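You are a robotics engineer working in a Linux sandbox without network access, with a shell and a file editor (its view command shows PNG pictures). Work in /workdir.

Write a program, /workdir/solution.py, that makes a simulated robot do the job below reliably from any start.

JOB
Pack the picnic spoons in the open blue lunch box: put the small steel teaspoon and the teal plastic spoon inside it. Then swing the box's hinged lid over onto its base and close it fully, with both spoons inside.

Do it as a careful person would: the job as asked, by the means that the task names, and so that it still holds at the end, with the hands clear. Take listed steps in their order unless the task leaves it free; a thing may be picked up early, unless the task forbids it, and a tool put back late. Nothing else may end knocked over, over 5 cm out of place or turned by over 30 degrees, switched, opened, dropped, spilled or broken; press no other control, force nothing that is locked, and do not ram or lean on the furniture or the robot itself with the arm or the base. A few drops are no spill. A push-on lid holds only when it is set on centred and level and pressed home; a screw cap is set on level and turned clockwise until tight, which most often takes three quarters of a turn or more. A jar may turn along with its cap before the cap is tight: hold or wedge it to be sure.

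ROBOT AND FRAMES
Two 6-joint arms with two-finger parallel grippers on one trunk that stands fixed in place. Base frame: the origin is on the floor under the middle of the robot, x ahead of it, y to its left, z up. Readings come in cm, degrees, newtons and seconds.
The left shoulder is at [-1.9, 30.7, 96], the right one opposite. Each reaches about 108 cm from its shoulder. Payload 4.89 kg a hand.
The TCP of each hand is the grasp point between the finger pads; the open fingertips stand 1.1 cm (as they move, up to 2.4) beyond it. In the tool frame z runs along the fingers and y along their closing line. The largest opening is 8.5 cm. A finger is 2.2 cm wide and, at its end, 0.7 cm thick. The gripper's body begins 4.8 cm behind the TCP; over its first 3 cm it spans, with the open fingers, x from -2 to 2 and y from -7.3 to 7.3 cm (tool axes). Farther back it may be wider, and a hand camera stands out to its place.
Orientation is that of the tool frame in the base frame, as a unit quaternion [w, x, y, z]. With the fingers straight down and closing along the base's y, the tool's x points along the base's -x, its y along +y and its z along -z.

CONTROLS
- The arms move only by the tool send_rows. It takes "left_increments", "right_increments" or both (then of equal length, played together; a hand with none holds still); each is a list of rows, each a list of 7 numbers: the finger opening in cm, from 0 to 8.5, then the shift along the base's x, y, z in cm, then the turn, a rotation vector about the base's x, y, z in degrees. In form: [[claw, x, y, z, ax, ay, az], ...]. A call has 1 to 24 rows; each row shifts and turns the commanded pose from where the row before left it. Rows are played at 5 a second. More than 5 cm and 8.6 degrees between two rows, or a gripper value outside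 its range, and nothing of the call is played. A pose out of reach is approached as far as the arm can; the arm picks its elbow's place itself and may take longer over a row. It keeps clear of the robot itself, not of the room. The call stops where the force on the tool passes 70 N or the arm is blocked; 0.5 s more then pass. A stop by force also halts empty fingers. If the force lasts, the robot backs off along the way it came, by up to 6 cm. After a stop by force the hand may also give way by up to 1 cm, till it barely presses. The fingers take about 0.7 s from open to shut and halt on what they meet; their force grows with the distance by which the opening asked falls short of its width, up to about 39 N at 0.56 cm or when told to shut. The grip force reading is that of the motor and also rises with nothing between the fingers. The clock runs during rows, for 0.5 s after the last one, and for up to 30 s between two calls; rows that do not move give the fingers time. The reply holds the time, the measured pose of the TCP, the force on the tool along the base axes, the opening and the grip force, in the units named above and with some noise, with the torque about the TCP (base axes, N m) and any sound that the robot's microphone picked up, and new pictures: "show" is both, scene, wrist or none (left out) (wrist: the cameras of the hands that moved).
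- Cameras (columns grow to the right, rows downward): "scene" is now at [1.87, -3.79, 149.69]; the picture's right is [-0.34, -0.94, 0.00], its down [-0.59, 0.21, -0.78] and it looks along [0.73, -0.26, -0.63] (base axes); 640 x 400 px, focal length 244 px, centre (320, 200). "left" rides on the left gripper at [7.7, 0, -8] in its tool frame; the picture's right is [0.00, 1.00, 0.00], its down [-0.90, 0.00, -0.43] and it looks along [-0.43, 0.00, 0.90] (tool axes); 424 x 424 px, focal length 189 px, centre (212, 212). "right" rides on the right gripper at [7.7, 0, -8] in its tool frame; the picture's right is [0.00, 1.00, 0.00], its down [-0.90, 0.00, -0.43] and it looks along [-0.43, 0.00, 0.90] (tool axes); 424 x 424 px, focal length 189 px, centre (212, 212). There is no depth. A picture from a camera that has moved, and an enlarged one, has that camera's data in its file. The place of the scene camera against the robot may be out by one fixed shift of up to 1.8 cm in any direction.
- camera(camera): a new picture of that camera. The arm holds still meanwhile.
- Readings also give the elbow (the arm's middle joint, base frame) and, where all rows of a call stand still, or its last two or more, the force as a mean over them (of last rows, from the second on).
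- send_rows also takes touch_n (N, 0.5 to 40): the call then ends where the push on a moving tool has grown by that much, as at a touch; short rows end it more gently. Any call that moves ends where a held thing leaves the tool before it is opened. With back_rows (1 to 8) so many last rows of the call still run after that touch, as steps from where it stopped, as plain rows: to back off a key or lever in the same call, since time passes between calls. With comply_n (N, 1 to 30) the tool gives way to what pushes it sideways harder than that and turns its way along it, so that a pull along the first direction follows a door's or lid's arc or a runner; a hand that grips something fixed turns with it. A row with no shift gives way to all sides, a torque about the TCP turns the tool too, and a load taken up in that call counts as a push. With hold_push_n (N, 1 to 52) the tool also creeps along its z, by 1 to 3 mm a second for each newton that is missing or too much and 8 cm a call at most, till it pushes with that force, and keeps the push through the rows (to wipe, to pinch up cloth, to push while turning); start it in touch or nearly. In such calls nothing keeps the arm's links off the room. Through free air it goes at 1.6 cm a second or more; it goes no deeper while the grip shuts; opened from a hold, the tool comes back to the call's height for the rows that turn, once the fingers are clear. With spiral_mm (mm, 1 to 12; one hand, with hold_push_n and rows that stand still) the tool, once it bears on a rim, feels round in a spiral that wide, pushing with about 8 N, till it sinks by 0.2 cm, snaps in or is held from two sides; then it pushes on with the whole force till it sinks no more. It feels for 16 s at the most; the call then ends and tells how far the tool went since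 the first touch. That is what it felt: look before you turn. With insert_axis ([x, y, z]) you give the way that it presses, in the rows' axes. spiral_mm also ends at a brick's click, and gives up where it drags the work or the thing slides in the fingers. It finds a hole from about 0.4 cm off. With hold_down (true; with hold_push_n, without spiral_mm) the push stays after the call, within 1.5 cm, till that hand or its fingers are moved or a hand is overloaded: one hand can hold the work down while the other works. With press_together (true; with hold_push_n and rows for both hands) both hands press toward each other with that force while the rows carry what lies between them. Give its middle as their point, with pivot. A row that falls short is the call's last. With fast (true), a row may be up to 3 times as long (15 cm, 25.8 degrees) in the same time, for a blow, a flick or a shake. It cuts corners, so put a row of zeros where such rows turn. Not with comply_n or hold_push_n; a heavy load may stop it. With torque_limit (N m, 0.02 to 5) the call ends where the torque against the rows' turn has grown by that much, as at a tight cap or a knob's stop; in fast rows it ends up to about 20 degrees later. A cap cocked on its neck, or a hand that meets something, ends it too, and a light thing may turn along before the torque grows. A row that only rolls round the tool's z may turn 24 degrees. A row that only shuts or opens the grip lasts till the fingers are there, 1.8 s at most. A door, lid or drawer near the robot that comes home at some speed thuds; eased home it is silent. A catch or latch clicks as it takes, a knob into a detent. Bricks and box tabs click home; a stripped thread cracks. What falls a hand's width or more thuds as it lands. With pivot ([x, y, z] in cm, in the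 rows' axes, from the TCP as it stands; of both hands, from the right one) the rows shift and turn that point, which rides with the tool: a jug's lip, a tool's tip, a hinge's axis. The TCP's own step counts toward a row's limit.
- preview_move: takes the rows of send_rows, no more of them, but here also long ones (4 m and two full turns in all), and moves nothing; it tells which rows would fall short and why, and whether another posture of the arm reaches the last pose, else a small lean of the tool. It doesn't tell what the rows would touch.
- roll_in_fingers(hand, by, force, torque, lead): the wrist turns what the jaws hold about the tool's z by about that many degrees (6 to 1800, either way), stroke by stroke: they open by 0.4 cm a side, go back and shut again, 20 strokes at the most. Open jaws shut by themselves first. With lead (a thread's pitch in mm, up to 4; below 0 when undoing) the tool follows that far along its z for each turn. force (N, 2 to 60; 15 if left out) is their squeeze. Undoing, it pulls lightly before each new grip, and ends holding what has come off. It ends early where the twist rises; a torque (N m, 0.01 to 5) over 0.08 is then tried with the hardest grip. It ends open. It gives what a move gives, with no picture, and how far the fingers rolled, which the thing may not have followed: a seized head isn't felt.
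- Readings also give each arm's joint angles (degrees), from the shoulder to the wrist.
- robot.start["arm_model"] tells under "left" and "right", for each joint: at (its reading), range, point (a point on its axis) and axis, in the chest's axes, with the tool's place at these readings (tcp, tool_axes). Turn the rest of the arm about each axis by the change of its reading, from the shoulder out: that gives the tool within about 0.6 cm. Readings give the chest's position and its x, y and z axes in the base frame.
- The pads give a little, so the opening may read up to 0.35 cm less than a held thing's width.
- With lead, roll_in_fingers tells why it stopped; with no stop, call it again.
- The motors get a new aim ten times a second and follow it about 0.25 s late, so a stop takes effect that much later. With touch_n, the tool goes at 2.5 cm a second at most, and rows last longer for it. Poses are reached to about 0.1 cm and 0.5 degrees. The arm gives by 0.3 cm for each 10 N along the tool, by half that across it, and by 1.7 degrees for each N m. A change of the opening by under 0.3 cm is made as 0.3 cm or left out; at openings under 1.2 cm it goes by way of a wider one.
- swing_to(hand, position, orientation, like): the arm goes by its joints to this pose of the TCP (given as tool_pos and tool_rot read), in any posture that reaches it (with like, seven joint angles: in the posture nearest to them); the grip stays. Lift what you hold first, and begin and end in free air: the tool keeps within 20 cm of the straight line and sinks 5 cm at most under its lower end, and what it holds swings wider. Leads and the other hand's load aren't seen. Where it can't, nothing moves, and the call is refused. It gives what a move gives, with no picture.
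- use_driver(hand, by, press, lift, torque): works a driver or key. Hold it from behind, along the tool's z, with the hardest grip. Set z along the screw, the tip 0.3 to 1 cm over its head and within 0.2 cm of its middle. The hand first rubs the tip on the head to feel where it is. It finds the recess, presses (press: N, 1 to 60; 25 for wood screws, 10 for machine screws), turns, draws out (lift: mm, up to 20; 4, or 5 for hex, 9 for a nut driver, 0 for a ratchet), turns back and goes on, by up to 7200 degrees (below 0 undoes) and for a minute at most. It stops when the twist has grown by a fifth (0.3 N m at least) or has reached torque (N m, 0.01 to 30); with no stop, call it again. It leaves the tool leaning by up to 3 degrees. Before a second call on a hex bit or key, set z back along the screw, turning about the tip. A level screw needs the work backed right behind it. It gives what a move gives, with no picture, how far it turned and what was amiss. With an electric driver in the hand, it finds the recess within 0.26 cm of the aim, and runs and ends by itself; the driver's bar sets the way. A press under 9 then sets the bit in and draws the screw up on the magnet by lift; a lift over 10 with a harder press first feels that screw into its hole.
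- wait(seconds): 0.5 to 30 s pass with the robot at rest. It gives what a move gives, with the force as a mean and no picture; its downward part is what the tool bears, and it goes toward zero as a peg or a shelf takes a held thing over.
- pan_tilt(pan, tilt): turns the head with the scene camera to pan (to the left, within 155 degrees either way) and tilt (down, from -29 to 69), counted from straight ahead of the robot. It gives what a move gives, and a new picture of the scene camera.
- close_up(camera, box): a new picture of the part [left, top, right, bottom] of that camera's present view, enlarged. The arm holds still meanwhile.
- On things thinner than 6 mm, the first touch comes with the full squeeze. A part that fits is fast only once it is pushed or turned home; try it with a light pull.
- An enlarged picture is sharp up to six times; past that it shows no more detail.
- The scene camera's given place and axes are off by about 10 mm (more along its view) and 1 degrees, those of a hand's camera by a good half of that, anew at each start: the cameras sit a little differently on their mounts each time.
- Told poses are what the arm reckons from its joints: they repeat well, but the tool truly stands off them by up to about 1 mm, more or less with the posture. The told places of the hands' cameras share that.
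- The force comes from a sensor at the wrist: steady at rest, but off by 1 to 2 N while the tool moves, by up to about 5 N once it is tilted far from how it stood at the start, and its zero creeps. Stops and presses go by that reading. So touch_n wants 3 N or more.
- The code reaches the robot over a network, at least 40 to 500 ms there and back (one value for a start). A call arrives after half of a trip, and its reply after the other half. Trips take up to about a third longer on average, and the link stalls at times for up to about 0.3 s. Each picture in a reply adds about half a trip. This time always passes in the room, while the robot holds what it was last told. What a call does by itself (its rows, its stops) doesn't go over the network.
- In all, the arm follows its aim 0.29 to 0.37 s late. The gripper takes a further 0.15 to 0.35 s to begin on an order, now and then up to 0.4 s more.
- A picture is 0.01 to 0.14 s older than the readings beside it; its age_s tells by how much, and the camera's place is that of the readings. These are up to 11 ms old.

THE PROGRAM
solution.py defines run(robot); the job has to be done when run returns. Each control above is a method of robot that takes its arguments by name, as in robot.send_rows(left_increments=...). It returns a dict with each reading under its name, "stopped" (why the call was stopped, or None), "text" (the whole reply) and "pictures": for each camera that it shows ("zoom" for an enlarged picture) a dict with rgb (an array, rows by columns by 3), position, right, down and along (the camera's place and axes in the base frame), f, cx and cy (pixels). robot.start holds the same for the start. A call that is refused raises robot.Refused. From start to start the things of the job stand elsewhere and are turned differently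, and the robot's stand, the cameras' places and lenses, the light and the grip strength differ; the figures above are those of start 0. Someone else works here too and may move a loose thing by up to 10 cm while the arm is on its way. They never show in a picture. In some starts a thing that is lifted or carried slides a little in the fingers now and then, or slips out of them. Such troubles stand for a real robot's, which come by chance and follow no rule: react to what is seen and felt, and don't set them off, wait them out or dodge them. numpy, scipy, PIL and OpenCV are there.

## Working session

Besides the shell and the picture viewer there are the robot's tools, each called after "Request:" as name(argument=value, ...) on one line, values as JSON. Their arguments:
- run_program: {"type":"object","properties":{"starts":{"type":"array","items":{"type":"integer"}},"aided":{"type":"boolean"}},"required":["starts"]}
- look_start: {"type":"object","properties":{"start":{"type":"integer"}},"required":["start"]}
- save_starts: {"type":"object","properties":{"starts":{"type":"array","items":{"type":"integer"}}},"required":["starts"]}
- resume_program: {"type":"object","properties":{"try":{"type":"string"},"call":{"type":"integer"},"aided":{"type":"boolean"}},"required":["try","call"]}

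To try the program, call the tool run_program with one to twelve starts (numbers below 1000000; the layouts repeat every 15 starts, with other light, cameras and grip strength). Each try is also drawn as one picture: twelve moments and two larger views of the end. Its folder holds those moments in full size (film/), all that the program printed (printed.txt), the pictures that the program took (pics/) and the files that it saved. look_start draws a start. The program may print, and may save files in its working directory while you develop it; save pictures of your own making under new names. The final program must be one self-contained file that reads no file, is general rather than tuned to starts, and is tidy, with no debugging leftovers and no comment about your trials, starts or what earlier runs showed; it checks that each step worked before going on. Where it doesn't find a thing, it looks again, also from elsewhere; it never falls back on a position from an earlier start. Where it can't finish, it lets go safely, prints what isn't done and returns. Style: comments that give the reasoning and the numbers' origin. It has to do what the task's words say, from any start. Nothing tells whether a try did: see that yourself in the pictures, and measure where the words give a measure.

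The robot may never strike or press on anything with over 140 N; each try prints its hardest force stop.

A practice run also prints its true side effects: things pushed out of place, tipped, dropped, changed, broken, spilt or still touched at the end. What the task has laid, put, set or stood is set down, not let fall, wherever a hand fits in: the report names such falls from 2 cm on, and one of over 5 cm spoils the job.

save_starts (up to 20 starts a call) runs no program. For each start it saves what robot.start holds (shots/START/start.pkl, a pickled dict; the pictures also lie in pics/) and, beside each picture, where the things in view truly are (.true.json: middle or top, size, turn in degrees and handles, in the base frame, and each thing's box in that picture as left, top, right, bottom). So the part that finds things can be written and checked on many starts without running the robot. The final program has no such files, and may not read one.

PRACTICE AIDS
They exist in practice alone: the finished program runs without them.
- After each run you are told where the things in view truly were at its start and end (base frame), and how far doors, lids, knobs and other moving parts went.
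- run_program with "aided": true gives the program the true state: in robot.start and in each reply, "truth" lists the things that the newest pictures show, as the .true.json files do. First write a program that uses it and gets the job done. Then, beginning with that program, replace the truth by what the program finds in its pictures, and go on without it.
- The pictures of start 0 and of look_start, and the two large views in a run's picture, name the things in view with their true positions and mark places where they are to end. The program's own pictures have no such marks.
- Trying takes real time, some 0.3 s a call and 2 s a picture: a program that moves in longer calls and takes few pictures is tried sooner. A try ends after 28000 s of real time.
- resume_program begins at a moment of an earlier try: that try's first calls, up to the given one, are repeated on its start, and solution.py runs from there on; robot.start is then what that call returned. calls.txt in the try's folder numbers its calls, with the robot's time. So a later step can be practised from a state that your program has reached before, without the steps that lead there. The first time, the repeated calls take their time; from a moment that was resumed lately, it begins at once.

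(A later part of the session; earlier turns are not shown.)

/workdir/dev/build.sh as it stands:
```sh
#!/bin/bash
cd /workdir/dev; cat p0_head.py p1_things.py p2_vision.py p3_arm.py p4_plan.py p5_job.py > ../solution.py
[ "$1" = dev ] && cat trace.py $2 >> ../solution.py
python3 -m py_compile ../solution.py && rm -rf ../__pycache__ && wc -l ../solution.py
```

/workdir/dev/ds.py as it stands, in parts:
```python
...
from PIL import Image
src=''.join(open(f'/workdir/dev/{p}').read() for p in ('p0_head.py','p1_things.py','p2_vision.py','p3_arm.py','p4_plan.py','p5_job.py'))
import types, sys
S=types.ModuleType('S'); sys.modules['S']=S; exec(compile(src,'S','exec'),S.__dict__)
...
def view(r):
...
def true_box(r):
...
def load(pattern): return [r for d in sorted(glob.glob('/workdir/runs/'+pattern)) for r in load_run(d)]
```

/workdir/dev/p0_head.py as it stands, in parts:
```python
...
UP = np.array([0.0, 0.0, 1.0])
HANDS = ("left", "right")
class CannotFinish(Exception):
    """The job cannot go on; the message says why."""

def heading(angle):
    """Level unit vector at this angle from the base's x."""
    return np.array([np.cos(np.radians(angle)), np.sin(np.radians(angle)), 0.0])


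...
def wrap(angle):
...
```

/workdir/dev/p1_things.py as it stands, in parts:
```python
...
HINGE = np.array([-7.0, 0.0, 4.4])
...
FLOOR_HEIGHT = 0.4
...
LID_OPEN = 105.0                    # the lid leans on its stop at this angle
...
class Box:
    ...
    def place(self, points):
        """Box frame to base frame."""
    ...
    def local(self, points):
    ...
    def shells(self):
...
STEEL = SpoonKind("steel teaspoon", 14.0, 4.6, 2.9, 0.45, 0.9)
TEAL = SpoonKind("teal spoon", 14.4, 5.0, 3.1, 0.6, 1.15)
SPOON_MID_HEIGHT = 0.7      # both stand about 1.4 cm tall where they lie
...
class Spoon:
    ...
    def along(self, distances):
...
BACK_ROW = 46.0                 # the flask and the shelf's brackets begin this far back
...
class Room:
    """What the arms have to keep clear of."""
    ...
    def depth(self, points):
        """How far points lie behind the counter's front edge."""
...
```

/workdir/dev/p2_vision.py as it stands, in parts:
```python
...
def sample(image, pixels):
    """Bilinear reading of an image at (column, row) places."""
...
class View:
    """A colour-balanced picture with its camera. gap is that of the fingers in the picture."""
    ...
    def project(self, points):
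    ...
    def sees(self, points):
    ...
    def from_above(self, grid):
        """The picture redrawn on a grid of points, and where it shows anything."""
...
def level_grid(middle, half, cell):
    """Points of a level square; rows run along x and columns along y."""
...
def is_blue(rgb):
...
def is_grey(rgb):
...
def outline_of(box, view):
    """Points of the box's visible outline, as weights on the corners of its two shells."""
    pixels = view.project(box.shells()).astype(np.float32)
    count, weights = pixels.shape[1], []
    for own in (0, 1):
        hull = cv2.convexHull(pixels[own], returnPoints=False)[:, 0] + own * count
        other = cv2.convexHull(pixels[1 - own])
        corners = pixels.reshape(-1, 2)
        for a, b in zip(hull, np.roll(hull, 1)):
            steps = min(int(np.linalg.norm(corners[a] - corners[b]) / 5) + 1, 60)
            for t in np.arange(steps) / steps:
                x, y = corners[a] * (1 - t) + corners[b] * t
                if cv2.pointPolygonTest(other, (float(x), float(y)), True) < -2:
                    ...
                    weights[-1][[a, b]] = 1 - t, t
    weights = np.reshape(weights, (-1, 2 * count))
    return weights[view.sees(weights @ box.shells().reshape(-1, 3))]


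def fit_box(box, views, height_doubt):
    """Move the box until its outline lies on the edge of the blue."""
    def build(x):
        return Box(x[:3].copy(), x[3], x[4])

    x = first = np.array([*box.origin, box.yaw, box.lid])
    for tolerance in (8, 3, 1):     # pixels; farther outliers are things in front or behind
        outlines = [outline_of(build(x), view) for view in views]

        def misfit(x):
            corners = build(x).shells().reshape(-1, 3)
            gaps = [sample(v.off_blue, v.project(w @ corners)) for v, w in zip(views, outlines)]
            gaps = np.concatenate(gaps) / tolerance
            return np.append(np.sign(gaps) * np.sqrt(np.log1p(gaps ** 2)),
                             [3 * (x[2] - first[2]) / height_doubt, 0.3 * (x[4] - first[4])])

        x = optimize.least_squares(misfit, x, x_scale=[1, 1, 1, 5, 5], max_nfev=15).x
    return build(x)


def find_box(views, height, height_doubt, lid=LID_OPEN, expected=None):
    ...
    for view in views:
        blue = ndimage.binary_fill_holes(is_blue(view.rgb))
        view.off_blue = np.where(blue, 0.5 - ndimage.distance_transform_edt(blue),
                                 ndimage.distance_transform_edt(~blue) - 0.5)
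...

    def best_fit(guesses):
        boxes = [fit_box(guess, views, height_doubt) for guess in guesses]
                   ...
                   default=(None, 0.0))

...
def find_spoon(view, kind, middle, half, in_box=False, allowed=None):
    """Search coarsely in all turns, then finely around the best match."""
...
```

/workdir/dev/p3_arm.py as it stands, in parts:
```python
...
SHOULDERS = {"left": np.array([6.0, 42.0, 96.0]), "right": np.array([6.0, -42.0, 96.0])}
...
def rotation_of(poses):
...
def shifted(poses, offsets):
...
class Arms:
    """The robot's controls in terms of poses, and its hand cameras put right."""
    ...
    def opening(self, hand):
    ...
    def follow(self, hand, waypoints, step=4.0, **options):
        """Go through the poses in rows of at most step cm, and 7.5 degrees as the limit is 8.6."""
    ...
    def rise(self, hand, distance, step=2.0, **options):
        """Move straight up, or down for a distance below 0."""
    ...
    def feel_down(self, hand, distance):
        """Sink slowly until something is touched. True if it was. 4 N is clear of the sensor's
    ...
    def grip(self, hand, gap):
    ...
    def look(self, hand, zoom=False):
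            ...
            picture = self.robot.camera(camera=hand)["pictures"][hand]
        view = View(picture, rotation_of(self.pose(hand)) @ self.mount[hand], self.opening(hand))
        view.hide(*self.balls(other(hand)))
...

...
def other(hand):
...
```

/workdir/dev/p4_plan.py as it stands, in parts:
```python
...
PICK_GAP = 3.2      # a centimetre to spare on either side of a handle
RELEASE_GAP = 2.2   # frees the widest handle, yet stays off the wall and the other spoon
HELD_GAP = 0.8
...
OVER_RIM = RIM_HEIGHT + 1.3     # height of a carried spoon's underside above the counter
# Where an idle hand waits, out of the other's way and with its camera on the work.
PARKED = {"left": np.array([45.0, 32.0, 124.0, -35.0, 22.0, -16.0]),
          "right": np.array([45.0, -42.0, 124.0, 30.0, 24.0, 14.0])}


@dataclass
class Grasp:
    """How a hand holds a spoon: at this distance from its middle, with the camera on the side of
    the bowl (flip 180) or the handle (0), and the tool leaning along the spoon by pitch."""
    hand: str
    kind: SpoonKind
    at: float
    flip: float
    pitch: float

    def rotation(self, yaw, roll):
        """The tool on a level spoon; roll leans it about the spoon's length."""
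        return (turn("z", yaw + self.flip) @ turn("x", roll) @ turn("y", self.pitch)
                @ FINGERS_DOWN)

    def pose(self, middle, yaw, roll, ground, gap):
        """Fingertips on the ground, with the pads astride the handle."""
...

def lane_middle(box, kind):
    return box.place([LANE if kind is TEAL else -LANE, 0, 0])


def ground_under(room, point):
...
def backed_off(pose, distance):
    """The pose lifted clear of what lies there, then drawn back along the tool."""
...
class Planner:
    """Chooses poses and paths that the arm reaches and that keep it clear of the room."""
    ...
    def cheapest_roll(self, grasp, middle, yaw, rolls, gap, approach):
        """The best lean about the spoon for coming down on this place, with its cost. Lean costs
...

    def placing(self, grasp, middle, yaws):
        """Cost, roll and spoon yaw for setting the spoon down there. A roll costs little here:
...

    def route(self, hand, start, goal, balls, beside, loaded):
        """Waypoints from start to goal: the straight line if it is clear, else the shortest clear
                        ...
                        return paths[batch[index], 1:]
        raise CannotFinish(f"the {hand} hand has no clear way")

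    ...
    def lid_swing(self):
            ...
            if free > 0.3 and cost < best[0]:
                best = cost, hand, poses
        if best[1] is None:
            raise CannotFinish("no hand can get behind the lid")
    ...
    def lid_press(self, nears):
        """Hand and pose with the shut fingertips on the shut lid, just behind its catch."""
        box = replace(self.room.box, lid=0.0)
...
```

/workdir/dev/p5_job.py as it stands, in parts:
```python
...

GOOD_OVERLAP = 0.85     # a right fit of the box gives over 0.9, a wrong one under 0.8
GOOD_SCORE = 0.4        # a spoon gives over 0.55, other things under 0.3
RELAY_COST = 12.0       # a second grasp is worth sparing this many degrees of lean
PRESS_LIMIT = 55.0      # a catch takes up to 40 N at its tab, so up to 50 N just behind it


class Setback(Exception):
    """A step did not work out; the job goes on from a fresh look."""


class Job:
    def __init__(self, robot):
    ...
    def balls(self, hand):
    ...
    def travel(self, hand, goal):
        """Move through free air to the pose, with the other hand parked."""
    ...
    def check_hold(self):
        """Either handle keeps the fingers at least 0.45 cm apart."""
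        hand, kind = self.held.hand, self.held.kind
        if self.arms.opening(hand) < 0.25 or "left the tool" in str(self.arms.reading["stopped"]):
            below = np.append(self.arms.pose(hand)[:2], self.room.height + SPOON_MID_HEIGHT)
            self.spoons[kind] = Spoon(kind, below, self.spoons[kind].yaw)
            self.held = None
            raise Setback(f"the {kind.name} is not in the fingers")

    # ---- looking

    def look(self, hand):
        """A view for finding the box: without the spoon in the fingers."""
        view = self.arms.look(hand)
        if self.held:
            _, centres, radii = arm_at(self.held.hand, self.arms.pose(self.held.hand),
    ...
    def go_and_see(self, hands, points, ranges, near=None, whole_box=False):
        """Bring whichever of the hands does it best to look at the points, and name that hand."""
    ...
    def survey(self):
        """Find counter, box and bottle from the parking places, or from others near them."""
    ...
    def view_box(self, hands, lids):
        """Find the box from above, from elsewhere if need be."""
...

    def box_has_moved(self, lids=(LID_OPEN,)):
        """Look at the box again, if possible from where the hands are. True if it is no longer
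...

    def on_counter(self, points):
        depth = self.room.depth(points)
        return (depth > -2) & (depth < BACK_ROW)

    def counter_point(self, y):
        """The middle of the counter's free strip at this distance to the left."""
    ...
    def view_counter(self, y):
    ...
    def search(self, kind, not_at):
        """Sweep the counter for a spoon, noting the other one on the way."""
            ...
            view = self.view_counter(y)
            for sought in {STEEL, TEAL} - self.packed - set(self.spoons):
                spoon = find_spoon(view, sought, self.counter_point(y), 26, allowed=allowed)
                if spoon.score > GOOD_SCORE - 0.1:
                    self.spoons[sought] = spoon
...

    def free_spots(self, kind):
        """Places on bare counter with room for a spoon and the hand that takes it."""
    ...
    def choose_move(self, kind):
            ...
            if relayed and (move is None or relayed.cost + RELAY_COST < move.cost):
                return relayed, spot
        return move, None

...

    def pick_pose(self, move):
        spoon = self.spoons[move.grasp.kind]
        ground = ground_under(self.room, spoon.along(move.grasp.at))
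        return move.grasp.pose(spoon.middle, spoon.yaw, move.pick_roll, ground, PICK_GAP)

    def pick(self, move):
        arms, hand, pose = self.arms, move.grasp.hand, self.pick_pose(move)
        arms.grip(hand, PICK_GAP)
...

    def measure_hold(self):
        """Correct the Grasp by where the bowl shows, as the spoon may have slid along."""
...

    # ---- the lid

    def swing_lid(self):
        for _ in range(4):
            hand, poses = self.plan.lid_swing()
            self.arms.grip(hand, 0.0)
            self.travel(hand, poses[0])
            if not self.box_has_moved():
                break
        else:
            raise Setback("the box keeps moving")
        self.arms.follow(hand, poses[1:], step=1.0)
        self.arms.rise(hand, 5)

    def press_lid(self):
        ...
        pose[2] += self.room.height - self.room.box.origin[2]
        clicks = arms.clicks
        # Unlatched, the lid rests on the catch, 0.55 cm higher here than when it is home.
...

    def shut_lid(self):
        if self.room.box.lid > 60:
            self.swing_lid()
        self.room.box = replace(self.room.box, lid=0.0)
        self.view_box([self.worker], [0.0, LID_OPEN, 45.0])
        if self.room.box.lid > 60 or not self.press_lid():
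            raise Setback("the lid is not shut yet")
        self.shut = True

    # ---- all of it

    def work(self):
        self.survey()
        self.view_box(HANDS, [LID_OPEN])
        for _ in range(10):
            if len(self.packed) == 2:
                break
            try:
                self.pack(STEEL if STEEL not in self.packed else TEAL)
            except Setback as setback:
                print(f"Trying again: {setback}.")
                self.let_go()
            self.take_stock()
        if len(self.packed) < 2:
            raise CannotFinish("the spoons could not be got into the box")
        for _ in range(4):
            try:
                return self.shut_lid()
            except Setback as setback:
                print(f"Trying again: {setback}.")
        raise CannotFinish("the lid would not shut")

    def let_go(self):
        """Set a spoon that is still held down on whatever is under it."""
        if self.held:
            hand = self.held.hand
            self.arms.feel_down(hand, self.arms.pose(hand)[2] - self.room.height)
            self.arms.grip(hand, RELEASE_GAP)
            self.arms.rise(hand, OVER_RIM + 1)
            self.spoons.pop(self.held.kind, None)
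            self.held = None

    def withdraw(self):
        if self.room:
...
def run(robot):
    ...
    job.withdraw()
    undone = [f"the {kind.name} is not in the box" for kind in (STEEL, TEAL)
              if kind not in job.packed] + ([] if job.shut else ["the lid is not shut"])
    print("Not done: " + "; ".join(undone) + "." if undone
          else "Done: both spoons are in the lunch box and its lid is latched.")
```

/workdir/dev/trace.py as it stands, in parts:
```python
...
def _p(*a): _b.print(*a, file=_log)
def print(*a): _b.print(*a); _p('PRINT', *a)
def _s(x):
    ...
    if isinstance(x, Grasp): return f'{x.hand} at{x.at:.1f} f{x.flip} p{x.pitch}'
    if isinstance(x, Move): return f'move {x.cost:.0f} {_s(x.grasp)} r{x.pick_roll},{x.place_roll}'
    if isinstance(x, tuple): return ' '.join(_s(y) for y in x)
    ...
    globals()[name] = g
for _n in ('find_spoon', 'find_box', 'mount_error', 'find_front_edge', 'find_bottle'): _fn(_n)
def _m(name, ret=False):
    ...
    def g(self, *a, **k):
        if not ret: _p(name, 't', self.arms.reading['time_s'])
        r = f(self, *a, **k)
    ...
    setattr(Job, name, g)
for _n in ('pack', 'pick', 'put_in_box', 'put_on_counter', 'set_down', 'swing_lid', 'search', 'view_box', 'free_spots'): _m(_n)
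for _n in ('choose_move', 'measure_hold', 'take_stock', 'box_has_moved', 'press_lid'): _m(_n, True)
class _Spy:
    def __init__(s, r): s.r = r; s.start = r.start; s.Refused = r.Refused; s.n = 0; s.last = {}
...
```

View /workdir/v/a.png

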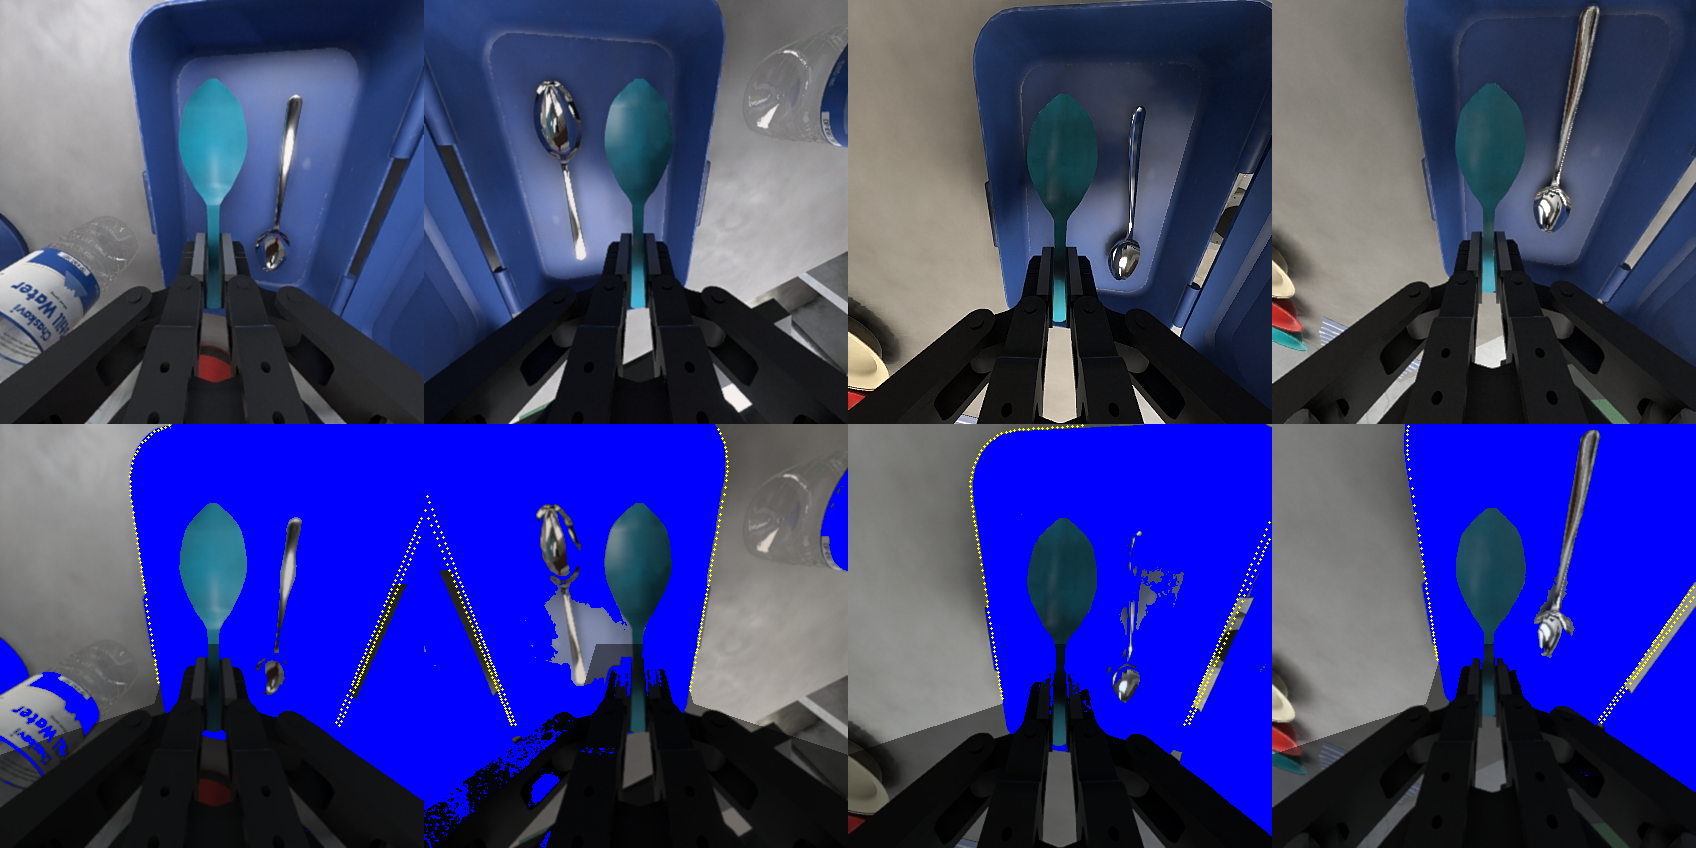

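```bash
cd /workdir/dev; python3 - <<'EOF'
s=open('p2_vision.py').read()
s=s.replace('''    weights = np.reshape(weights, (-1, 2 * count))
    return weights[view.sees(weights @ box.shells().reshape(-1, 3))]
''','''    weights = np.reshape(weights, (-1, 2 * count))
    points = weights @ box.shells().reshape(-1, 3)
    # The slot at the hinge is too narrow to count on as an edge.
    off_hinge = np.linalg.norm((box.local(points) - HINGE)[:, ::2], axis=1) > 1
    return weights[view.sees(points) & off_hinge]


def mark_blue(view):
    """Note in the view its blue patches, and each pixel's signed distance from their edge."""
    blue = ndimage.binary_fill_holes(is_blue(view.rgb))
    view.off_blue = np.where(blue, 0.5 - ndimage.distance_transform_edt(blue),
                             ndimage.distance_transform_edt(~blue) - 0.5)
    view.patches = ndimage.label(blue & view.open)[0]
    view.patch_sizes = np.bincount(view.patches.ravel())


def outline_holds(box, view):
    """Whether the view, for all that it shows of the box, has it in this place. Within a
    centimetre, three quarters or more of its outline lie on the blue's edge."""
    mark_blue(view)
    points = outline_of(box, view) @ box.shells().reshape(-1, 3)
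    off = sample(view.off_blue, view.project(points)) * (points - view.position) @ view.axes[2] / view.focal
    return len(points) < 20 or np.mean(np.abs(off) < 1.0) > 0.7
'''.replace("off = sample(view.off_blue, view.project(points)) * (points - view.position) @ view.axes[2] / view.focal","cm_per_pixel = (points - view.position) @ view.axes[2] / view.focal\n    off = sample(view.off_blue, view.project(points)) * cm_per_pixel"))
a=s.index('        blue = ndimage.binary_fill_holes(is_blue(view.rgb))\n        view.off_blue'); b=s.index('    def best_fit')
s=s[:a]+'        mark_blue(view)\n\n'+s[b:]
open('p2_vision.py','w').write(s)
EOF
cat > t6.py <<'EOF'
from ds import *
import sys,time
D=load(sys.argv[1])
def off_edge(box,v):
    pts=S.outline_of(box,v)@box.shells().reshape(-1,3)
    return np.abs(S.sample(v.off_blue,v.project(pts)))*((pts-v.position)@v.axes[2])/v.focal
for r in D:
    box=true_box(r)
    if box is None or np.linalg.norm((r['tcp']-box.origin)[:2])>19 or r['tcp'][2]>113 or r['step'] not in('put_in_box','swing_lid','view_box'): continue
    v=view(r); S.mark_blue(v)
    out=[]
    for dist in (0.5,2,3.5):
        bs=[S.Box(box.origin+dist*S.heading(a+box.yaw),box.yaw,box.lid) for a in range(0,360,45)]
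        e=[(off_edge(b,v)<1.0).mean() for b in bs]
        out.append(f'e {min(e):.2f} {np.median(e):.2f} {max(e):.2f}')
    f=S.fit_box(box,[v],0.3)
    print(r['run'][4:],r['n'],r['step'][:5],len(off_edge(box,v)),' | '.join(out),np.round(f.origin-box.origin,1),round(S.wrap(f.yaw-box.yaw)))
EOF
python3 t6.py '00[89]_*' | awk 'NR%2==1'
```

```text
start0 29 put_i 84 e 0.80 0.92 1.00 | e 0.00 0.25 1.00 | e 0.00 0.27 1.00 [ 0.1 -0.   0.1] 1
start0 63 put_i 44 e 1.00 1.00 1.00 | e 0.00 0.36 1.00 | e 0.00 0.40 0.99 [ 0.2 -0.1 -0. ] 1
start0 75 swing 66 e 1.00 1.00 1.00 | e 0.21 0.42 0.56 | e 0.08 0.29 0.53 [-0.   0.2  0.3] 0
start1 28 put_i 116 e 1.00 1.00 1.00 | e 0.00 0.34 1.00 | e 0.00 0.32 1.00 [ 0.  -0.2  0.1] 1
start2 35 view_ 76 e 0.73 0.99 1.00 | e 0.00 0.35 1.00 | e 0.00 0.47 1.00 [0.1 0.3 0.1] 0
start2 75 view_ 58 e 0.69 1.00 1.00 | e 0.00 0.20 0.98 | e 0.00 0.53 0.98 [-0.1 -0.1 -0. ] -1
start2 81 view_ 54 e 1.00 1.00 1.00 | e 0.00 0.12 1.00 | e 0.00 0.41 1.00 [-0.2  0.1  0. ] 0
start2 88 view_ 55 e 1.00 1.00 1.00 | e 0.00 0.12 1.00 | e 0.00 0.34 0.98 [0.2 0.1 0. ] 0
start3 45 put_i 41 e 1.00 1.00 1.00 | e 0.00 0.40 0.58 | e 0.00 0.20 0.50 [-0.3 -0.   0. ] 0
start3 49 put_i 98 e 1.00 1.00 1.00 | e 0.00 0.30 1.00 | e 0.00 0.38 1.00 [-0.2 -0.1  0.1] -1
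start3 85 put_i 76 e 0.86 1.00 1.00 | e 0.00 0.25 0.95 | e 0.00 0.52 0.95 [-0.   0.1 -0. ] -1
start3 97 swing 64 e 1.00 1.00 1.00 | e 0.07 0.33 0.58 | e 0.00 0.22 0.43 [ 0.1 -0.2  0.3] 0
start6 36 view_ 119 e 1.00 1.00 1.00 | e 0.00 0.33 1.00 | e 0.00 0.36 1.00 [ 0.1 -0.  -0.1] 0
start6 74 view_ 87 e 1.00 1.00 1.00 | e 0.00 0.34 0.77 | e 0.00 0.54 0.89 [-0.2 -0.   0. ] -1
start6 87 swing 61 e 0.80 0.96 1.00 | e 0.24 0.34 0.89 | e 0.08 0.24 0.50 [0.4 0.7 0. ] -3
start6 98 view_ 154 e 0.86 1.00 1.00 | e 0.08 0.24 0.53 | e 0.05 0.26 0.53 [-0.2  0.3  0. ] 0
```

```bash
cd /workdir/dev; python3 - <<'EOF'
s=open('p4_plan.py').read()
s=s.replace('''PARKED = {"left": np.array([45.0, 32.0, 124.0, -35.0, 22.0, -16.0]),
          "right": np.array([45.0, -42.0, 124.0, 30.0, 24.0, 14.0])}''','''PARKED = {"left": np.array([45.0, 32.0, 126.0, -35.0, 30.0, -20.0]),
          "right": np.array([45.0, -42.0, 126.0, 30.0, 32.0, 18.0])}''')
a=s.index('    def placing('); b=s.index('    def route(')
s=s[:a]+'''    def placing(self, grasp, spoon, middle, yaws):
        """Cost, roll and yaw for setting the spoon down there. A roll costs little here, as it
        only tips the narrow spoon about its length; among equal yaws the nearer one wins."""
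        options = []
        for yaw in yaws:
            cost, roll = self.cheapest_roll(grasp, middle, yaw, np.arange(-28, 29, 4), RELEASE_GAP,
                                            lambda pose: shifted(pose, (OVER_RIM + 1) * UP))
            options.append((0.5 * cost + 0.02 * abs(wrap(yaw - spoon.yaw)), roll, yaw))
        return min(options)

    def placing_in_box(self, grasp, spoon):
        box = self.room.box
        return self.placing(grasp, spoon, lane_middle(box, spoon.kind), (box.yaw + 90, box.yaw - 90))

    def picks(self, spoon, hands=HANDS):
        """All ways to pinch the spoon's handle as (cost, grasp, roll), the best first. A leaning
        pad meets the thin handle with a corner only, so upright is best; so is a grasp just
        behind the spoon's middle, near its centre of mass."""
        found = []
        for hand, at, flip, pitch in product(hands, (-1.5, -3, 0), (0, 180), range(-30, 31, 10)):
            grasp = Grasp(hand, spoon.kind, at, flip, pitch)
            cost, roll = self.cheapest_roll(grasp, spoon.middle, spoon.yaw, np.arange(-16, 17, 4),
                                            PICK_GAP, lambda pose: backed_off(pose, 8))
            cost += abs(roll) + abs(pitch) * (1 + abs(pitch) / 40) + 5 * abs(at + 1.5)
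            if np.isfinite(cost):
                found.append((cost + 5 * (not flip), grasp, roll))
        return sorted(found, key=lambda pick: pick[0])

    def into_box(self, spoon, hands=HANDS):
        """The best Move of the spoon straight into its lane, or None."""
        best = None
        for cost, grasp, roll in self.picks(spoon, hands):
            if cost >= cost_of(best):
                break
            more = self.placing_in_box(grasp, spoon)[0]
            if cost + more < cost_of(best):
                best = Move(cost + more, grasp, roll)
        return best

    def relay(self, spoon, places):
        """For a spoon that no one hand gets into the box well: the best Move to one of the free
        places on the counter from which the hand on the box's side does, or None."""
        def reach(hand, point):
            return np.linalg.norm(point - SHOULDERS[hand])

        taker = min(HANDS, key=lambda hand: reach(hand, self.room.box.origin))
        picks, best, tried = self.picks(spoon)[:4], None, 0
        for place in sorted(places, key=lambda place: max(reach(h, place.middle) for h in HANDS)):
            moves = []
            for cost, grasp, roll in picks:
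                more, place_roll, _ = self.placing(grasp, spoon, place.middle, [place.yaw])
                moves.append(Move(cost + more, grasp, roll, place, place_roll))
            move = min(moves, key=cost_of, default=None)
            if cost_of(move) < cost_of(best):
                move.cost += cost_of(self.into_box(place, [taker]))
                best = min(best, move, key=cost_of)
                tried += 1
            if tried > (40 if best else 150):
                break
        return best

'''+s[b:]
a=s.index('@dataclass\nclass Move'); b=s.index('def lane_middle')
s=s[:a]+'''@dataclass
class Move:
    """One way to take a spoon into the box or, if a place is given, there on the counter. The
    rolls are the tool's leans about the spoon's length at either end."""
    cost: float
    grasp: Grasp
    pick_roll: float
    place: Spoon = None
    place_roll: float = 0.0


def cost_of(move):
    return move.cost if move else np.inf


'''+s[b:]
s=s.replace('raise CannotFinish(f"the {hand} hand has no clear way")','raise Setback(f"the {hand} hand has no clear way")')
open('p4_plan.py','w').write(s)

s=open('p0_head.py').read()
s=s.replace('''def heading(''','''class Setback(Exception):
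    """A step did not work out; the job goes on from a fresh look."""


def heading(''')
open('p0_head.py','w').write(s)

s=open('p3_arm.py').read()
a=s.index('    def look(self'); b=s.index('        view = View(picture, rotation_of')
s=s[:a]+'''    def look(self, hand):
        """A new view from the hand, without what the grippers and the other arm cover."""
        picture = self.robot.camera(camera=hand)["pictures"][hand]
'''+s[b:]
open('p3_arm.py','w').write(s)

s=open('p5_job.py').read()
a=s.index('GOOD_OVERLAP ='); b=s.index('class Job:')
s=s[:a]+'''GOOD_OVERLAP = 0.85     # a right fit of the box gives over 0.9, a wrong one under 0.8
FAIR_SCORE = 0.28       # what a spoon still scores from afar; worth a closer look
GOOD_SCORE = 0.45       # from close by a spoon scores over 0.55, other things under 0.35
RELAY_COST = 12.0       # a second grasp is worth sparing this many degrees of lean
PRESS_LIMIT = 55.0      # a catch takes up to 40 N at its tab, so up to 50 N just behind it


'''+s[b:]
a=s.index('    def box_has_moved'); b=s.index('    def on_counter')
s=s[:a]+'''    def approach_box(self, plan, lids):
        """Go to the first of the poses that plan() gives with a hand, and return both once the
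        box is seen to stand where the plan has it. If it doesn't, find it and plan anew."""
        confirmed = False
        for _ in range(4):
            hand, poses = plan()
            self.travel(hand, poses[0])
            box = self.room.box
            if confirmed or all(outline_holds(box, self.look(eye)) for eye in HANDS):
                return hand, poses
            self.view_box([hand], lids)
            confirmed = np.linalg.norm(self.room.box.shells() - box.shells(), axis=-1).max() < 1.5
        raise Setback("the box keeps moving")

'''+s[b:]
s=s.replace("if spoon.score > GOOD_SCORE - 0.1:","if spoon.score > FAIR_SCORE:")
s=s.replace("return (depth > -2) & (depth < BACK_ROW)","return (depth > 1) & (depth < BACK_ROW)")
s=s.replace("for sought in {STEEL, TEAL} - self.packed - set(self.spoons):\n                spoon = find_spoon(view, sought, self.counter_point(y), 26, allowed=allowed)","for sought in self.unpacked():\n                if sought in self.spoons:\n                    continue\n                spoon = find_spoon(view, sought, self.counter_point(y), 26, allowed=allowed)")
a=s.index('    def free_spots'); b=s.index('    def pick_pose')
s=s[:a]+'''    def unpacked(self):
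        return [kind for kind in (STEEL, TEAL) if kind not in self.packed]

    def free_places(self, spoon):
        """Ways for the spoon to lie on bare counter between where it is and the box, with 3 cm
        to spare on all sides for the fingers."""
        y, cell = (spoon.middle + self.room.box.origin)[1] / 2, 0.5
        grid = level_grid(self.counter_point(y), 30, cell)
        rgb, seen = self.view_counter(y).from_above(grid)
        bare = is_grey(rgb) & seen & (self.room.depth(grid) > -1.5)
        for neighbour in self.spoons.values():
            if neighbour is not spoon:
                for point in neighbour.along(np.linspace(-6, 6, 7)):
                    bare &= np.linalg.norm(grid - point, axis=-1) > 2
        spare = cell * ndimage.distance_transform_edt(np.pad(bare, 1))[1:-1, 1:-1]
        places = []
        for index, (row, column) in enumerate(np.argwhere(spare[::5, ::5] > 3.5) * 5):
            # Neighbouring spots take turns with the yaws, which halves the planner's work.
            for yaw in range(30 * (index % 2), 360, 60):
                place = Spoon(spoon.kind, grid[row, column], yaw, 1.0)
                cells = (place.along(np.linspace(-6, 6, 7)) - grid[0, 0]) / cell
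                if sample(spare, cells[:, 1::-1]).min() > 3.5:
                    places.append(place)
        return places

    def choose_move(self, spoon):
        """Straight into the box, unless that takes far more lean than a pick alone does."""
        move = self.plan.into_box(spoon)
        picks = self.plan.picks(spoon)
        if picks and cost_of(move) > picks[0][0] + 2 * RELAY_COST:
            relayed = self.plan.relay(spoon, self.free_places(spoon))
            if cost_of(relayed) + RELAY_COST < cost_of(move):
                return relayed
        if move is None:
            raise Setback(f"no hand can take the {spoon.kind.name} where it lies")
        return move

    def close_in(self, kind):
        """Find the spoon and look at it from close above, until two looks agree."""
        not_at = []
        for _ in range(7):
            if kind not in self.spoons:
                self.search(kind, not_at)
            guess = self.spoons.pop(kind)
            # Best is the camera that is about to be there anyway.
            hands, near, move = HANDS, None, self.plan.into_box(guess)
            if move:
                hands, near = [move.grasp.hand], backed_off(self.pick_pose(move, guess), 8)
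            hand = self.go_and_see(hands, guess.along(np.linspace(-8, 8, 5)),
                                   (22, 27) if guess.score else (32,), near)
            ground = ground_under(self.room, guess.middle)
            spoon = find_spoon(self.arms.look(hand), kind,
                               np.append(guess.middle[:2], ground + SPOON_MID_HEIGHT), 13,
                               in_box=ground > self.room.height, allowed=self.on_counter)
            agree = (guess.score and np.linalg.norm(spoon.middle - guess.middle) < 2
                     and abs(wrap(spoon.yaw - guess.yaw)) < 15)
            if spoon.score > (GOOD_SCORE if agree else FAIR_SCORE):
                self.spoons[kind] = spoon
                if agree:
                    return spoon
            elif guess.score:
                not_at.append(guess.middle)
        raise Setback(f"the {kind.name} was not found")

'''+s[b:]
s=s.replace('''    def pick_pose(self, move):
        spoon = self.spoons[move.grasp.kind]
''','''    def pick_pose(self, move, spoon):
''')
s=s.replace('''    def pick(self, move):
        arms, hand, pose = self.arms, move.grasp.hand, self.pick_pose(move)''','''    def pick(self, move, spoon):
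        arms, hand, pose = self.arms, move.grasp.hand, self.pick_pose(move, spoon)''')
a=s.index('    def measure_hold'); b=s.index('    # ---- the lid')
s=s[:a]+'''    def release(self):
        """Open just clear of the ground, which a leaning finger would else dig into, and rise."""
        hand, self.held = self.held.hand, None
        self.arms.rise(hand, 0.3)
        self.arms.grip(hand, RELEASE_GAP)
        self.arms.rise(hand, OVER_RIM + 1, step=1.0)

    def set_down(self, pose):
        """Lower the spoon until it lies at the pose, and let go."""
        arms, hand = self.arms, self.held.hand
        start = arms.pose(hand)[2]
        arms.feel_down(hand, start - pose[2] + 0.8)
        self.check_hold()
        if arms.pose(hand)[2] - pose[2] > 1.5:
            arms.rise(hand, start + 1.5 - arms.pose(hand)[2], step=1.0)
            self.check_hold()
            raise Setback(f"the {self.held.kind.name} met something on the way down")
        self.release()

    def put_on_counter(self, place, roll):
        pose = self.held.pose(place.middle, place.yaw, roll, self.room.height, HELD_GAP)
        self.travel(self.held.hand, shifted(pose, 3 * UP))
        self.set_down(pose)
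        self.spoons[place.kind] = place

    def put_in_box(self, spoon):
        """Carry the spoon over its lane and set it down once the box is seen to be under it."""
        def over_lane():
            cost, roll, yaw = self.plan.placing_in_box(self.held, spoon)
            if not np.isfinite(cost):
                raise Setback("the hand does not fit into the box like this")
            pose = self.held.pose(lane_middle(self.room.box, spoon.kind), yaw, roll,
                                  self.room.height + FLOOR_HEIGHT, HELD_GAP)
            return self.held.hand, [shifted(pose, (OVER_RIM - FLOOR_HEIGHT) * UP), pose]

        self.set_down(self.approach_box(over_lane, [LID_OPEN])[1][1])
        self.spoons[spoon.kind] = Spoon(spoon.kind, lane_middle(self.room.box, spoon.kind), 0.0)

    def pack(self, kind):
        """One go at getting this spoon into the box, by way of the counter if that is better.
        After a setback it goes back to where it lay, for a fresh grasp."""
        for _ in range(3):
            spoon = self.close_in(kind)
            move = self.choose_move(spoon)
            self.pick(move, spoon)
            try:
                if move.place is None:
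                    return self.put_in_box(spoon)
                self.put_on_counter(move.place, move.place_roll)
            except Setback:
                if self.held:
                    self.put_on_counter(spoon, move.pick_roll)
                raise

'''+s[b:]
a=s.index('    def swing_lid'); b=s.index('        clicks = arms.clicks')
s=s[:a]+'''    def swing_lid(self):
        hand, poses = self.approach_box(self.plan.lid_swing, [LID_OPEN])
        self.arms.follow(hand, poses[1:], step=1.0)
        self.arms.rise(hand, 5)

    def press_lid(self):
        """Press behind the catch in small steps until it takes. True if the lid is home."""
        arms = self.arms
        hand, (_, pose) = self.approach_box(
            lambda: self.plan.lid_press({hand: arms.pose(hand) for hand in HANDS}), [0.0])
        pose[2] += self.room.height - self.room.box.origin[2]
'''+s[b:]
a=s.index('    def shut_lid'); b=s.index('    def withdraw')
s=s[:a]+'''    def shut_lid(self):
        for hand in HANDS:
            self.arms.grip(hand, 0.0)
        if self.room.box.lid > 60:
            self.swing_lid()
        self.room.box = replace(self.room.box, lid=0.0)
        self.view_box([self.worker], [0.0, LID_OPEN, 45.0])
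        if self.room.box.lid > 60 or not self.press_lid():
            raise Setback("the lid is not shut yet")
        self.shut = True

    # ---- all of it

    def attempt(self, step, *arguments):
        try:
            step(*arguments)
        except Setback as setback:
            print(f"Trying again: {setback}.")
            self.let_go()

    def work(self):
        self.survey()
        self.attempt(self.view_box, HANDS, [LID_OPEN])
        goes = {STEEL: 0, TEAL: 0}
        while self.unpacked():
            # Taking turns lets the other spoon make room for one that gives trouble.
            kind = min(self.unpacked(), key=goes.get)
            goes[kind] += 1
            if goes[kind] > 6:
                raise CannotFinish(f"the {kind.name} could not be got into the box")
            self.attempt(self.pack, kind)
            self.attempt(self.take_stock)
        for _ in range(4):
            self.attempt(self.shut_lid)
            if self.shut:
                return
        raise CannotFinish("the lid would not shut")

    def let_go(self):
        """Set a spoon that is still held down on whatever is under it."""
        if self.held:
            hand, kind = self.held.hand, self.held.kind
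            self.arms.feel_down(hand, self.arms.pose(hand)[2] - self.room.height)
            self.note_lost()
            self.release()

'''.replace("hand, kind = self.held.hand, self.held.kind","hand = self.held.hand")+s[b:]
s=s.replace('''        hand, kind = self.held.hand, self.held.kind
        if self.arms.opening(hand) < 0.25 or "left the tool" in str(self.arms.reading["stopped"]):
            below = np.append(self.arms.pose(hand)[:2], self.room.height + SPOON_MID_HEIGHT)
            self.spoons[kind] = Spoon(kind, below, self.spoons[kind].yaw)
            self.held = None
            raise Setback(f"the {kind.name} is not in the fingers")
''','''        hand, kind = self.held.hand, self.held.kind
        if self.arms.opening(hand) < 0.25 or "left the tool" in str(self.arms.reading["stopped"]):
            self.note_lost()
            self.held = None
            raise Setback(f"the {kind.name} slipped out of the fingers")

    def note_lost(self):
        """The held spoon is to be looked for under the hand; no score marks that as a guess."""
        below = np.append(self.arms.pose(self.held.hand)[:2], self.room.height + SPOON_MID_HEIGHT)
        self.spoons[self.held.kind] = Spoon(self.held.kind, below, 0.0)
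''')
s=s.replace('''    undone = [f"the {kind.name} is not in the box" for kind in (STEEL, TEAL)
              if kind not in job.packed] + ([] if job.shut else ["the lid is not shut"])
''','''    undone = [f"the {kind.name} is not in the box" for kind in job.unpacked()]
    undone += [] if job.shut else ["the lid is not shut"]
''')
open('p5_job.py','w').write(s)

s=open('p4_plan.py').read()
s=s.replace('''"""Hand and pose with the shut fingertips on the shut lid, just behind its catch."""''','''"""Hand and two poses: above the shut lid, and with the shut fingertips on it just behind
        its catch."""''')
s=s.replace("                best = cost, hand, pose\n","                best = cost, hand, [shifted(pose, 6 * UP), pose]\n")
open('p4_plan.py','w').write(s)

t=open('trace.py').read()
t=t.replace("r{x.pick_roll},{x.place_roll}'","r{x.pick_roll},{x.place_roll} {_s(x.place)}'")
t=t.replace("'mount_error', ","'mount_error', 'outline_holds', ").replace("'free_spots')","'free_places')").replace("'measure_hold', ","").replace("'box_has_moved', ","")
t=t.replace("            return r\n        return f","                    if _T.get(key) != v: _T[key] = v\n            if name == 'camera': _T['pic'] = r['pictures'][k['camera']]; _T['n'] = s.n\n            return r\n        return f")
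t=t.replace("class _Spy:","""import pickle as _pk
_T = {}; _views = open('views.pkl', 'wb'); _look = Arms.look
def _look2(self, hand):
    v = _look(self, hand); p = self.pose(hand); R = rotation_of(p); room = _J[0].room
    _pk.dump(dict(n=_T['n'], hand=hand, pic=dict(_T['pic']), shift=R @ self.mount[hand], gap=self.opening(hand), R=R, tcp=p[:3], step=_J[1], file='', other=self.balls(other(hand)), held=bool(_J[0].held),
        truth={k: [*x[0], *[y for y in x[1:] if y is not None]] for k, x in _T.items() if k not in ('pic', 'n')}, edge=[*room.edge, *room.inward] if room else None), _views); _views.flush()
    return v
Arms.look = _look2
_J = [None, '']; _init = Job.__init__
def _init2(self, robot): _init(self, robot); _J[0] = self
Job.__init__ = _init2
class _Spy:""")
t=t.replace("if not ret: _p(name, 't', self.arms.reading['time_s'])","if not ret: _p(name, 't', self.arms.reading['time_s']); _J[1] = name")
open('trace.py','w').write(t)
EOF
./build.sh dev; cat > t8.py <<'EOF'
from ds import *
import time
D={(r['run'][4:],r['n']):r for r in load('009_start4')}
r=D[('start4',22)]; v=view(r)
class R: start={f'{h}_finger_gap':0 for h in S.HANDS}
J=S.Job(R); J.room=S.Room(np.array([78.6,0,91]),S.heading(-3.5),91.,S.Box(np.array([92.4,-13.6,91.1]),-101.1,107),np.array([101.3,-49.7,111.8])); J.plan=S.Planner(J.room)
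J.spoons={S.STEEL:S.Spoon(S.STEEL,np.array([92,4,91.7]),-102,1),S.TEAL:S.Spoon(S.TEAL,np.array([86.9,21.3,91.7]),-6,1)}
for n in (22,19):
  v=view(D[('start4',n)]); J.view_counter=lambda y: v
  for k,sp in J.spoons.items():
    t=time.time(); pl=J.free_places(sp); print(len(pl),J.plan.picks(sp)[:1],J.plan.into_box(sp),time.time()-t)
    m=J.plan.relay(sp,pl); print('  ',m,time.time()-t)
    if m: print('  ',J.plan.into_box(m.place))
EOF
python3 t8.py | sed 's/kind=SpoonKind([^)]*)//g'
```

```text
1489 ../solution.py
42 [(np.float64(41.5), Grasp(hand='left', , at=-1.5, flip=0, pitch=-10), np.int64(12))] Move(cost=np.float64(103.79633384100322), grasp=Grasp(hand='left', , at=-3, flip=0, pitch=-30), pick_roll=np.int64(12), place=None, place_roll=0.0) 0.3350529670715332
   None 0.8362374305725098
56 [(np.float64(5.0), Grasp(hand='left', , at=-1.5, flip=0, pitch=0), np.int64(0))] Move(cost=np.float64(73.20815306934274), grasp=Grasp(hand='left', , at=-1.5, flip=0, pitch=-30), pick_roll=np.int64(0), place=None, place_roll=0.0) 0.3229999542236328
   None 0.9396865367889404
326 [(np.float64(41.5), Grasp(hand='left', , at=-1.5, flip=0, pitch=-10), np.int64(12))] Move(cost=np.float64(103.79633384100322), grasp=Grasp(hand='left', , at=-3, flip=0, pitch=-30), pick_roll=np.int64(12), place=None, place_roll=0.0) 0.32700681686401367
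   Move(cost=np.float64(90.10668535456901), grasp=Grasp(hand='left', , at=-1.5, flip=0, pitch=-10), pick_roll=np.int64(12), place=Spoon(, middle=array([81.27339338,  4.11007926, 91.7       ]), yaw=270, score=1.0), place_roll=np.int64(0)) 4.139404058456421
   Move(cost=np.float64(47.48537108825046), grasp=Grasp(hand='right', , at=-3, flip=0, pitch=0), pick_roll=np.int64(12), place=None, place_roll=0.0)
230 [(np.float64(5.0), Grasp(hand='left', , at=-1.5, flip=0, pitch=0), np.int64(0))] Move(cost=np.float64(73.20815306934274), grasp=Grasp(hand='left', , at=-1.5, flip=0, pitch=-30), pick_roll=np.int64(0), place=None, place_roll=0.0) 0.33980226516723633
   Move(cost=np.float64(59.82870637419936), grasp=Grasp(hand='left', , at=-1.5, flip=0, pitch=0), pick_roll=np.int64(0), place=Spoon(, middle=array([81.80146325, 10.24394526, 91.7       ]), yaw=90, score=1.0), place_roll=np.int64(-16)) 4.309478521347046
   Move(cost=np.float64(44.90870637419936), grasp=Grasp(hand='right', , at=-1.5, flip=180, pitch=10), pick_roll=np.int64(8), place=None, place_roll=0.0)
```

```bash
cd /workdir/dev; sed -i 's/range(-30, 31, 10))/range(-40, 41, 10))/' p4_plan.py; sed -i 's/(self.room.depth(grid) > -1.5)/(self.room.depth(grid) > 0.5)/' p5_job.py; python3 t8.py | sed 's/kind=SpoonKind([^)]*)//g; s/np.float64//g; s/np.int64//g' | tail -6; ./build.sh dev
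```

```text
314 [((41.5), Grasp(hand='left', , at=-1.5, flip=0, pitch=-10), (12))] Move(cost=(103.79633384100322), grasp=Grasp(hand='left', , at=-3, flip=0, pitch=-30), pick_roll=(12), place=None, place_roll=0.0) 0.4061696529388428
   Move(cost=(97.22537108825045), grasp=Grasp(hand='left', , at=-1.5, flip=0, pitch=-10), pick_roll=(12), place=Spoon(, middle=array([83.77339338,  6.61007926, 91.7       ]), yaw=270, score=1.0), place_roll=(0)) 5.055616855621338
   Move(cost=(55.48537108825046), grasp=Grasp(hand='right', , at=-3, flip=0, pitch=0), pick_roll=(16), place=None, place_roll=0.0)
222 [((5.0), Grasp(hand='left', , at=-1.5, flip=0, pitch=0), (0))] Move(cost=(73.20815306934274), grasp=Grasp(hand='left', , at=-1.5, flip=0, pitch=-30), pick_roll=(0), place=None, place_roll=0.0) 0.4216299057006836
   Move(cost=(104.60874678669992), grasp=Grasp(hand='left', , at=-1.5, flip=0, pitch=0), pick_roll=(0), place=Spoon(, middle=array([84.30146325,  7.74394526, 91.7       ]), yaw=270, score=1.0), place_roll=(0)) 3.854067802429199
   Move(cost=(69.68415306934276), grasp=Grasp(hand='left', , at=-1.5, flip=180, pitch=30), pick_roll=(0), place=None, place_roll=0.0)
1489 ../solution.py
```

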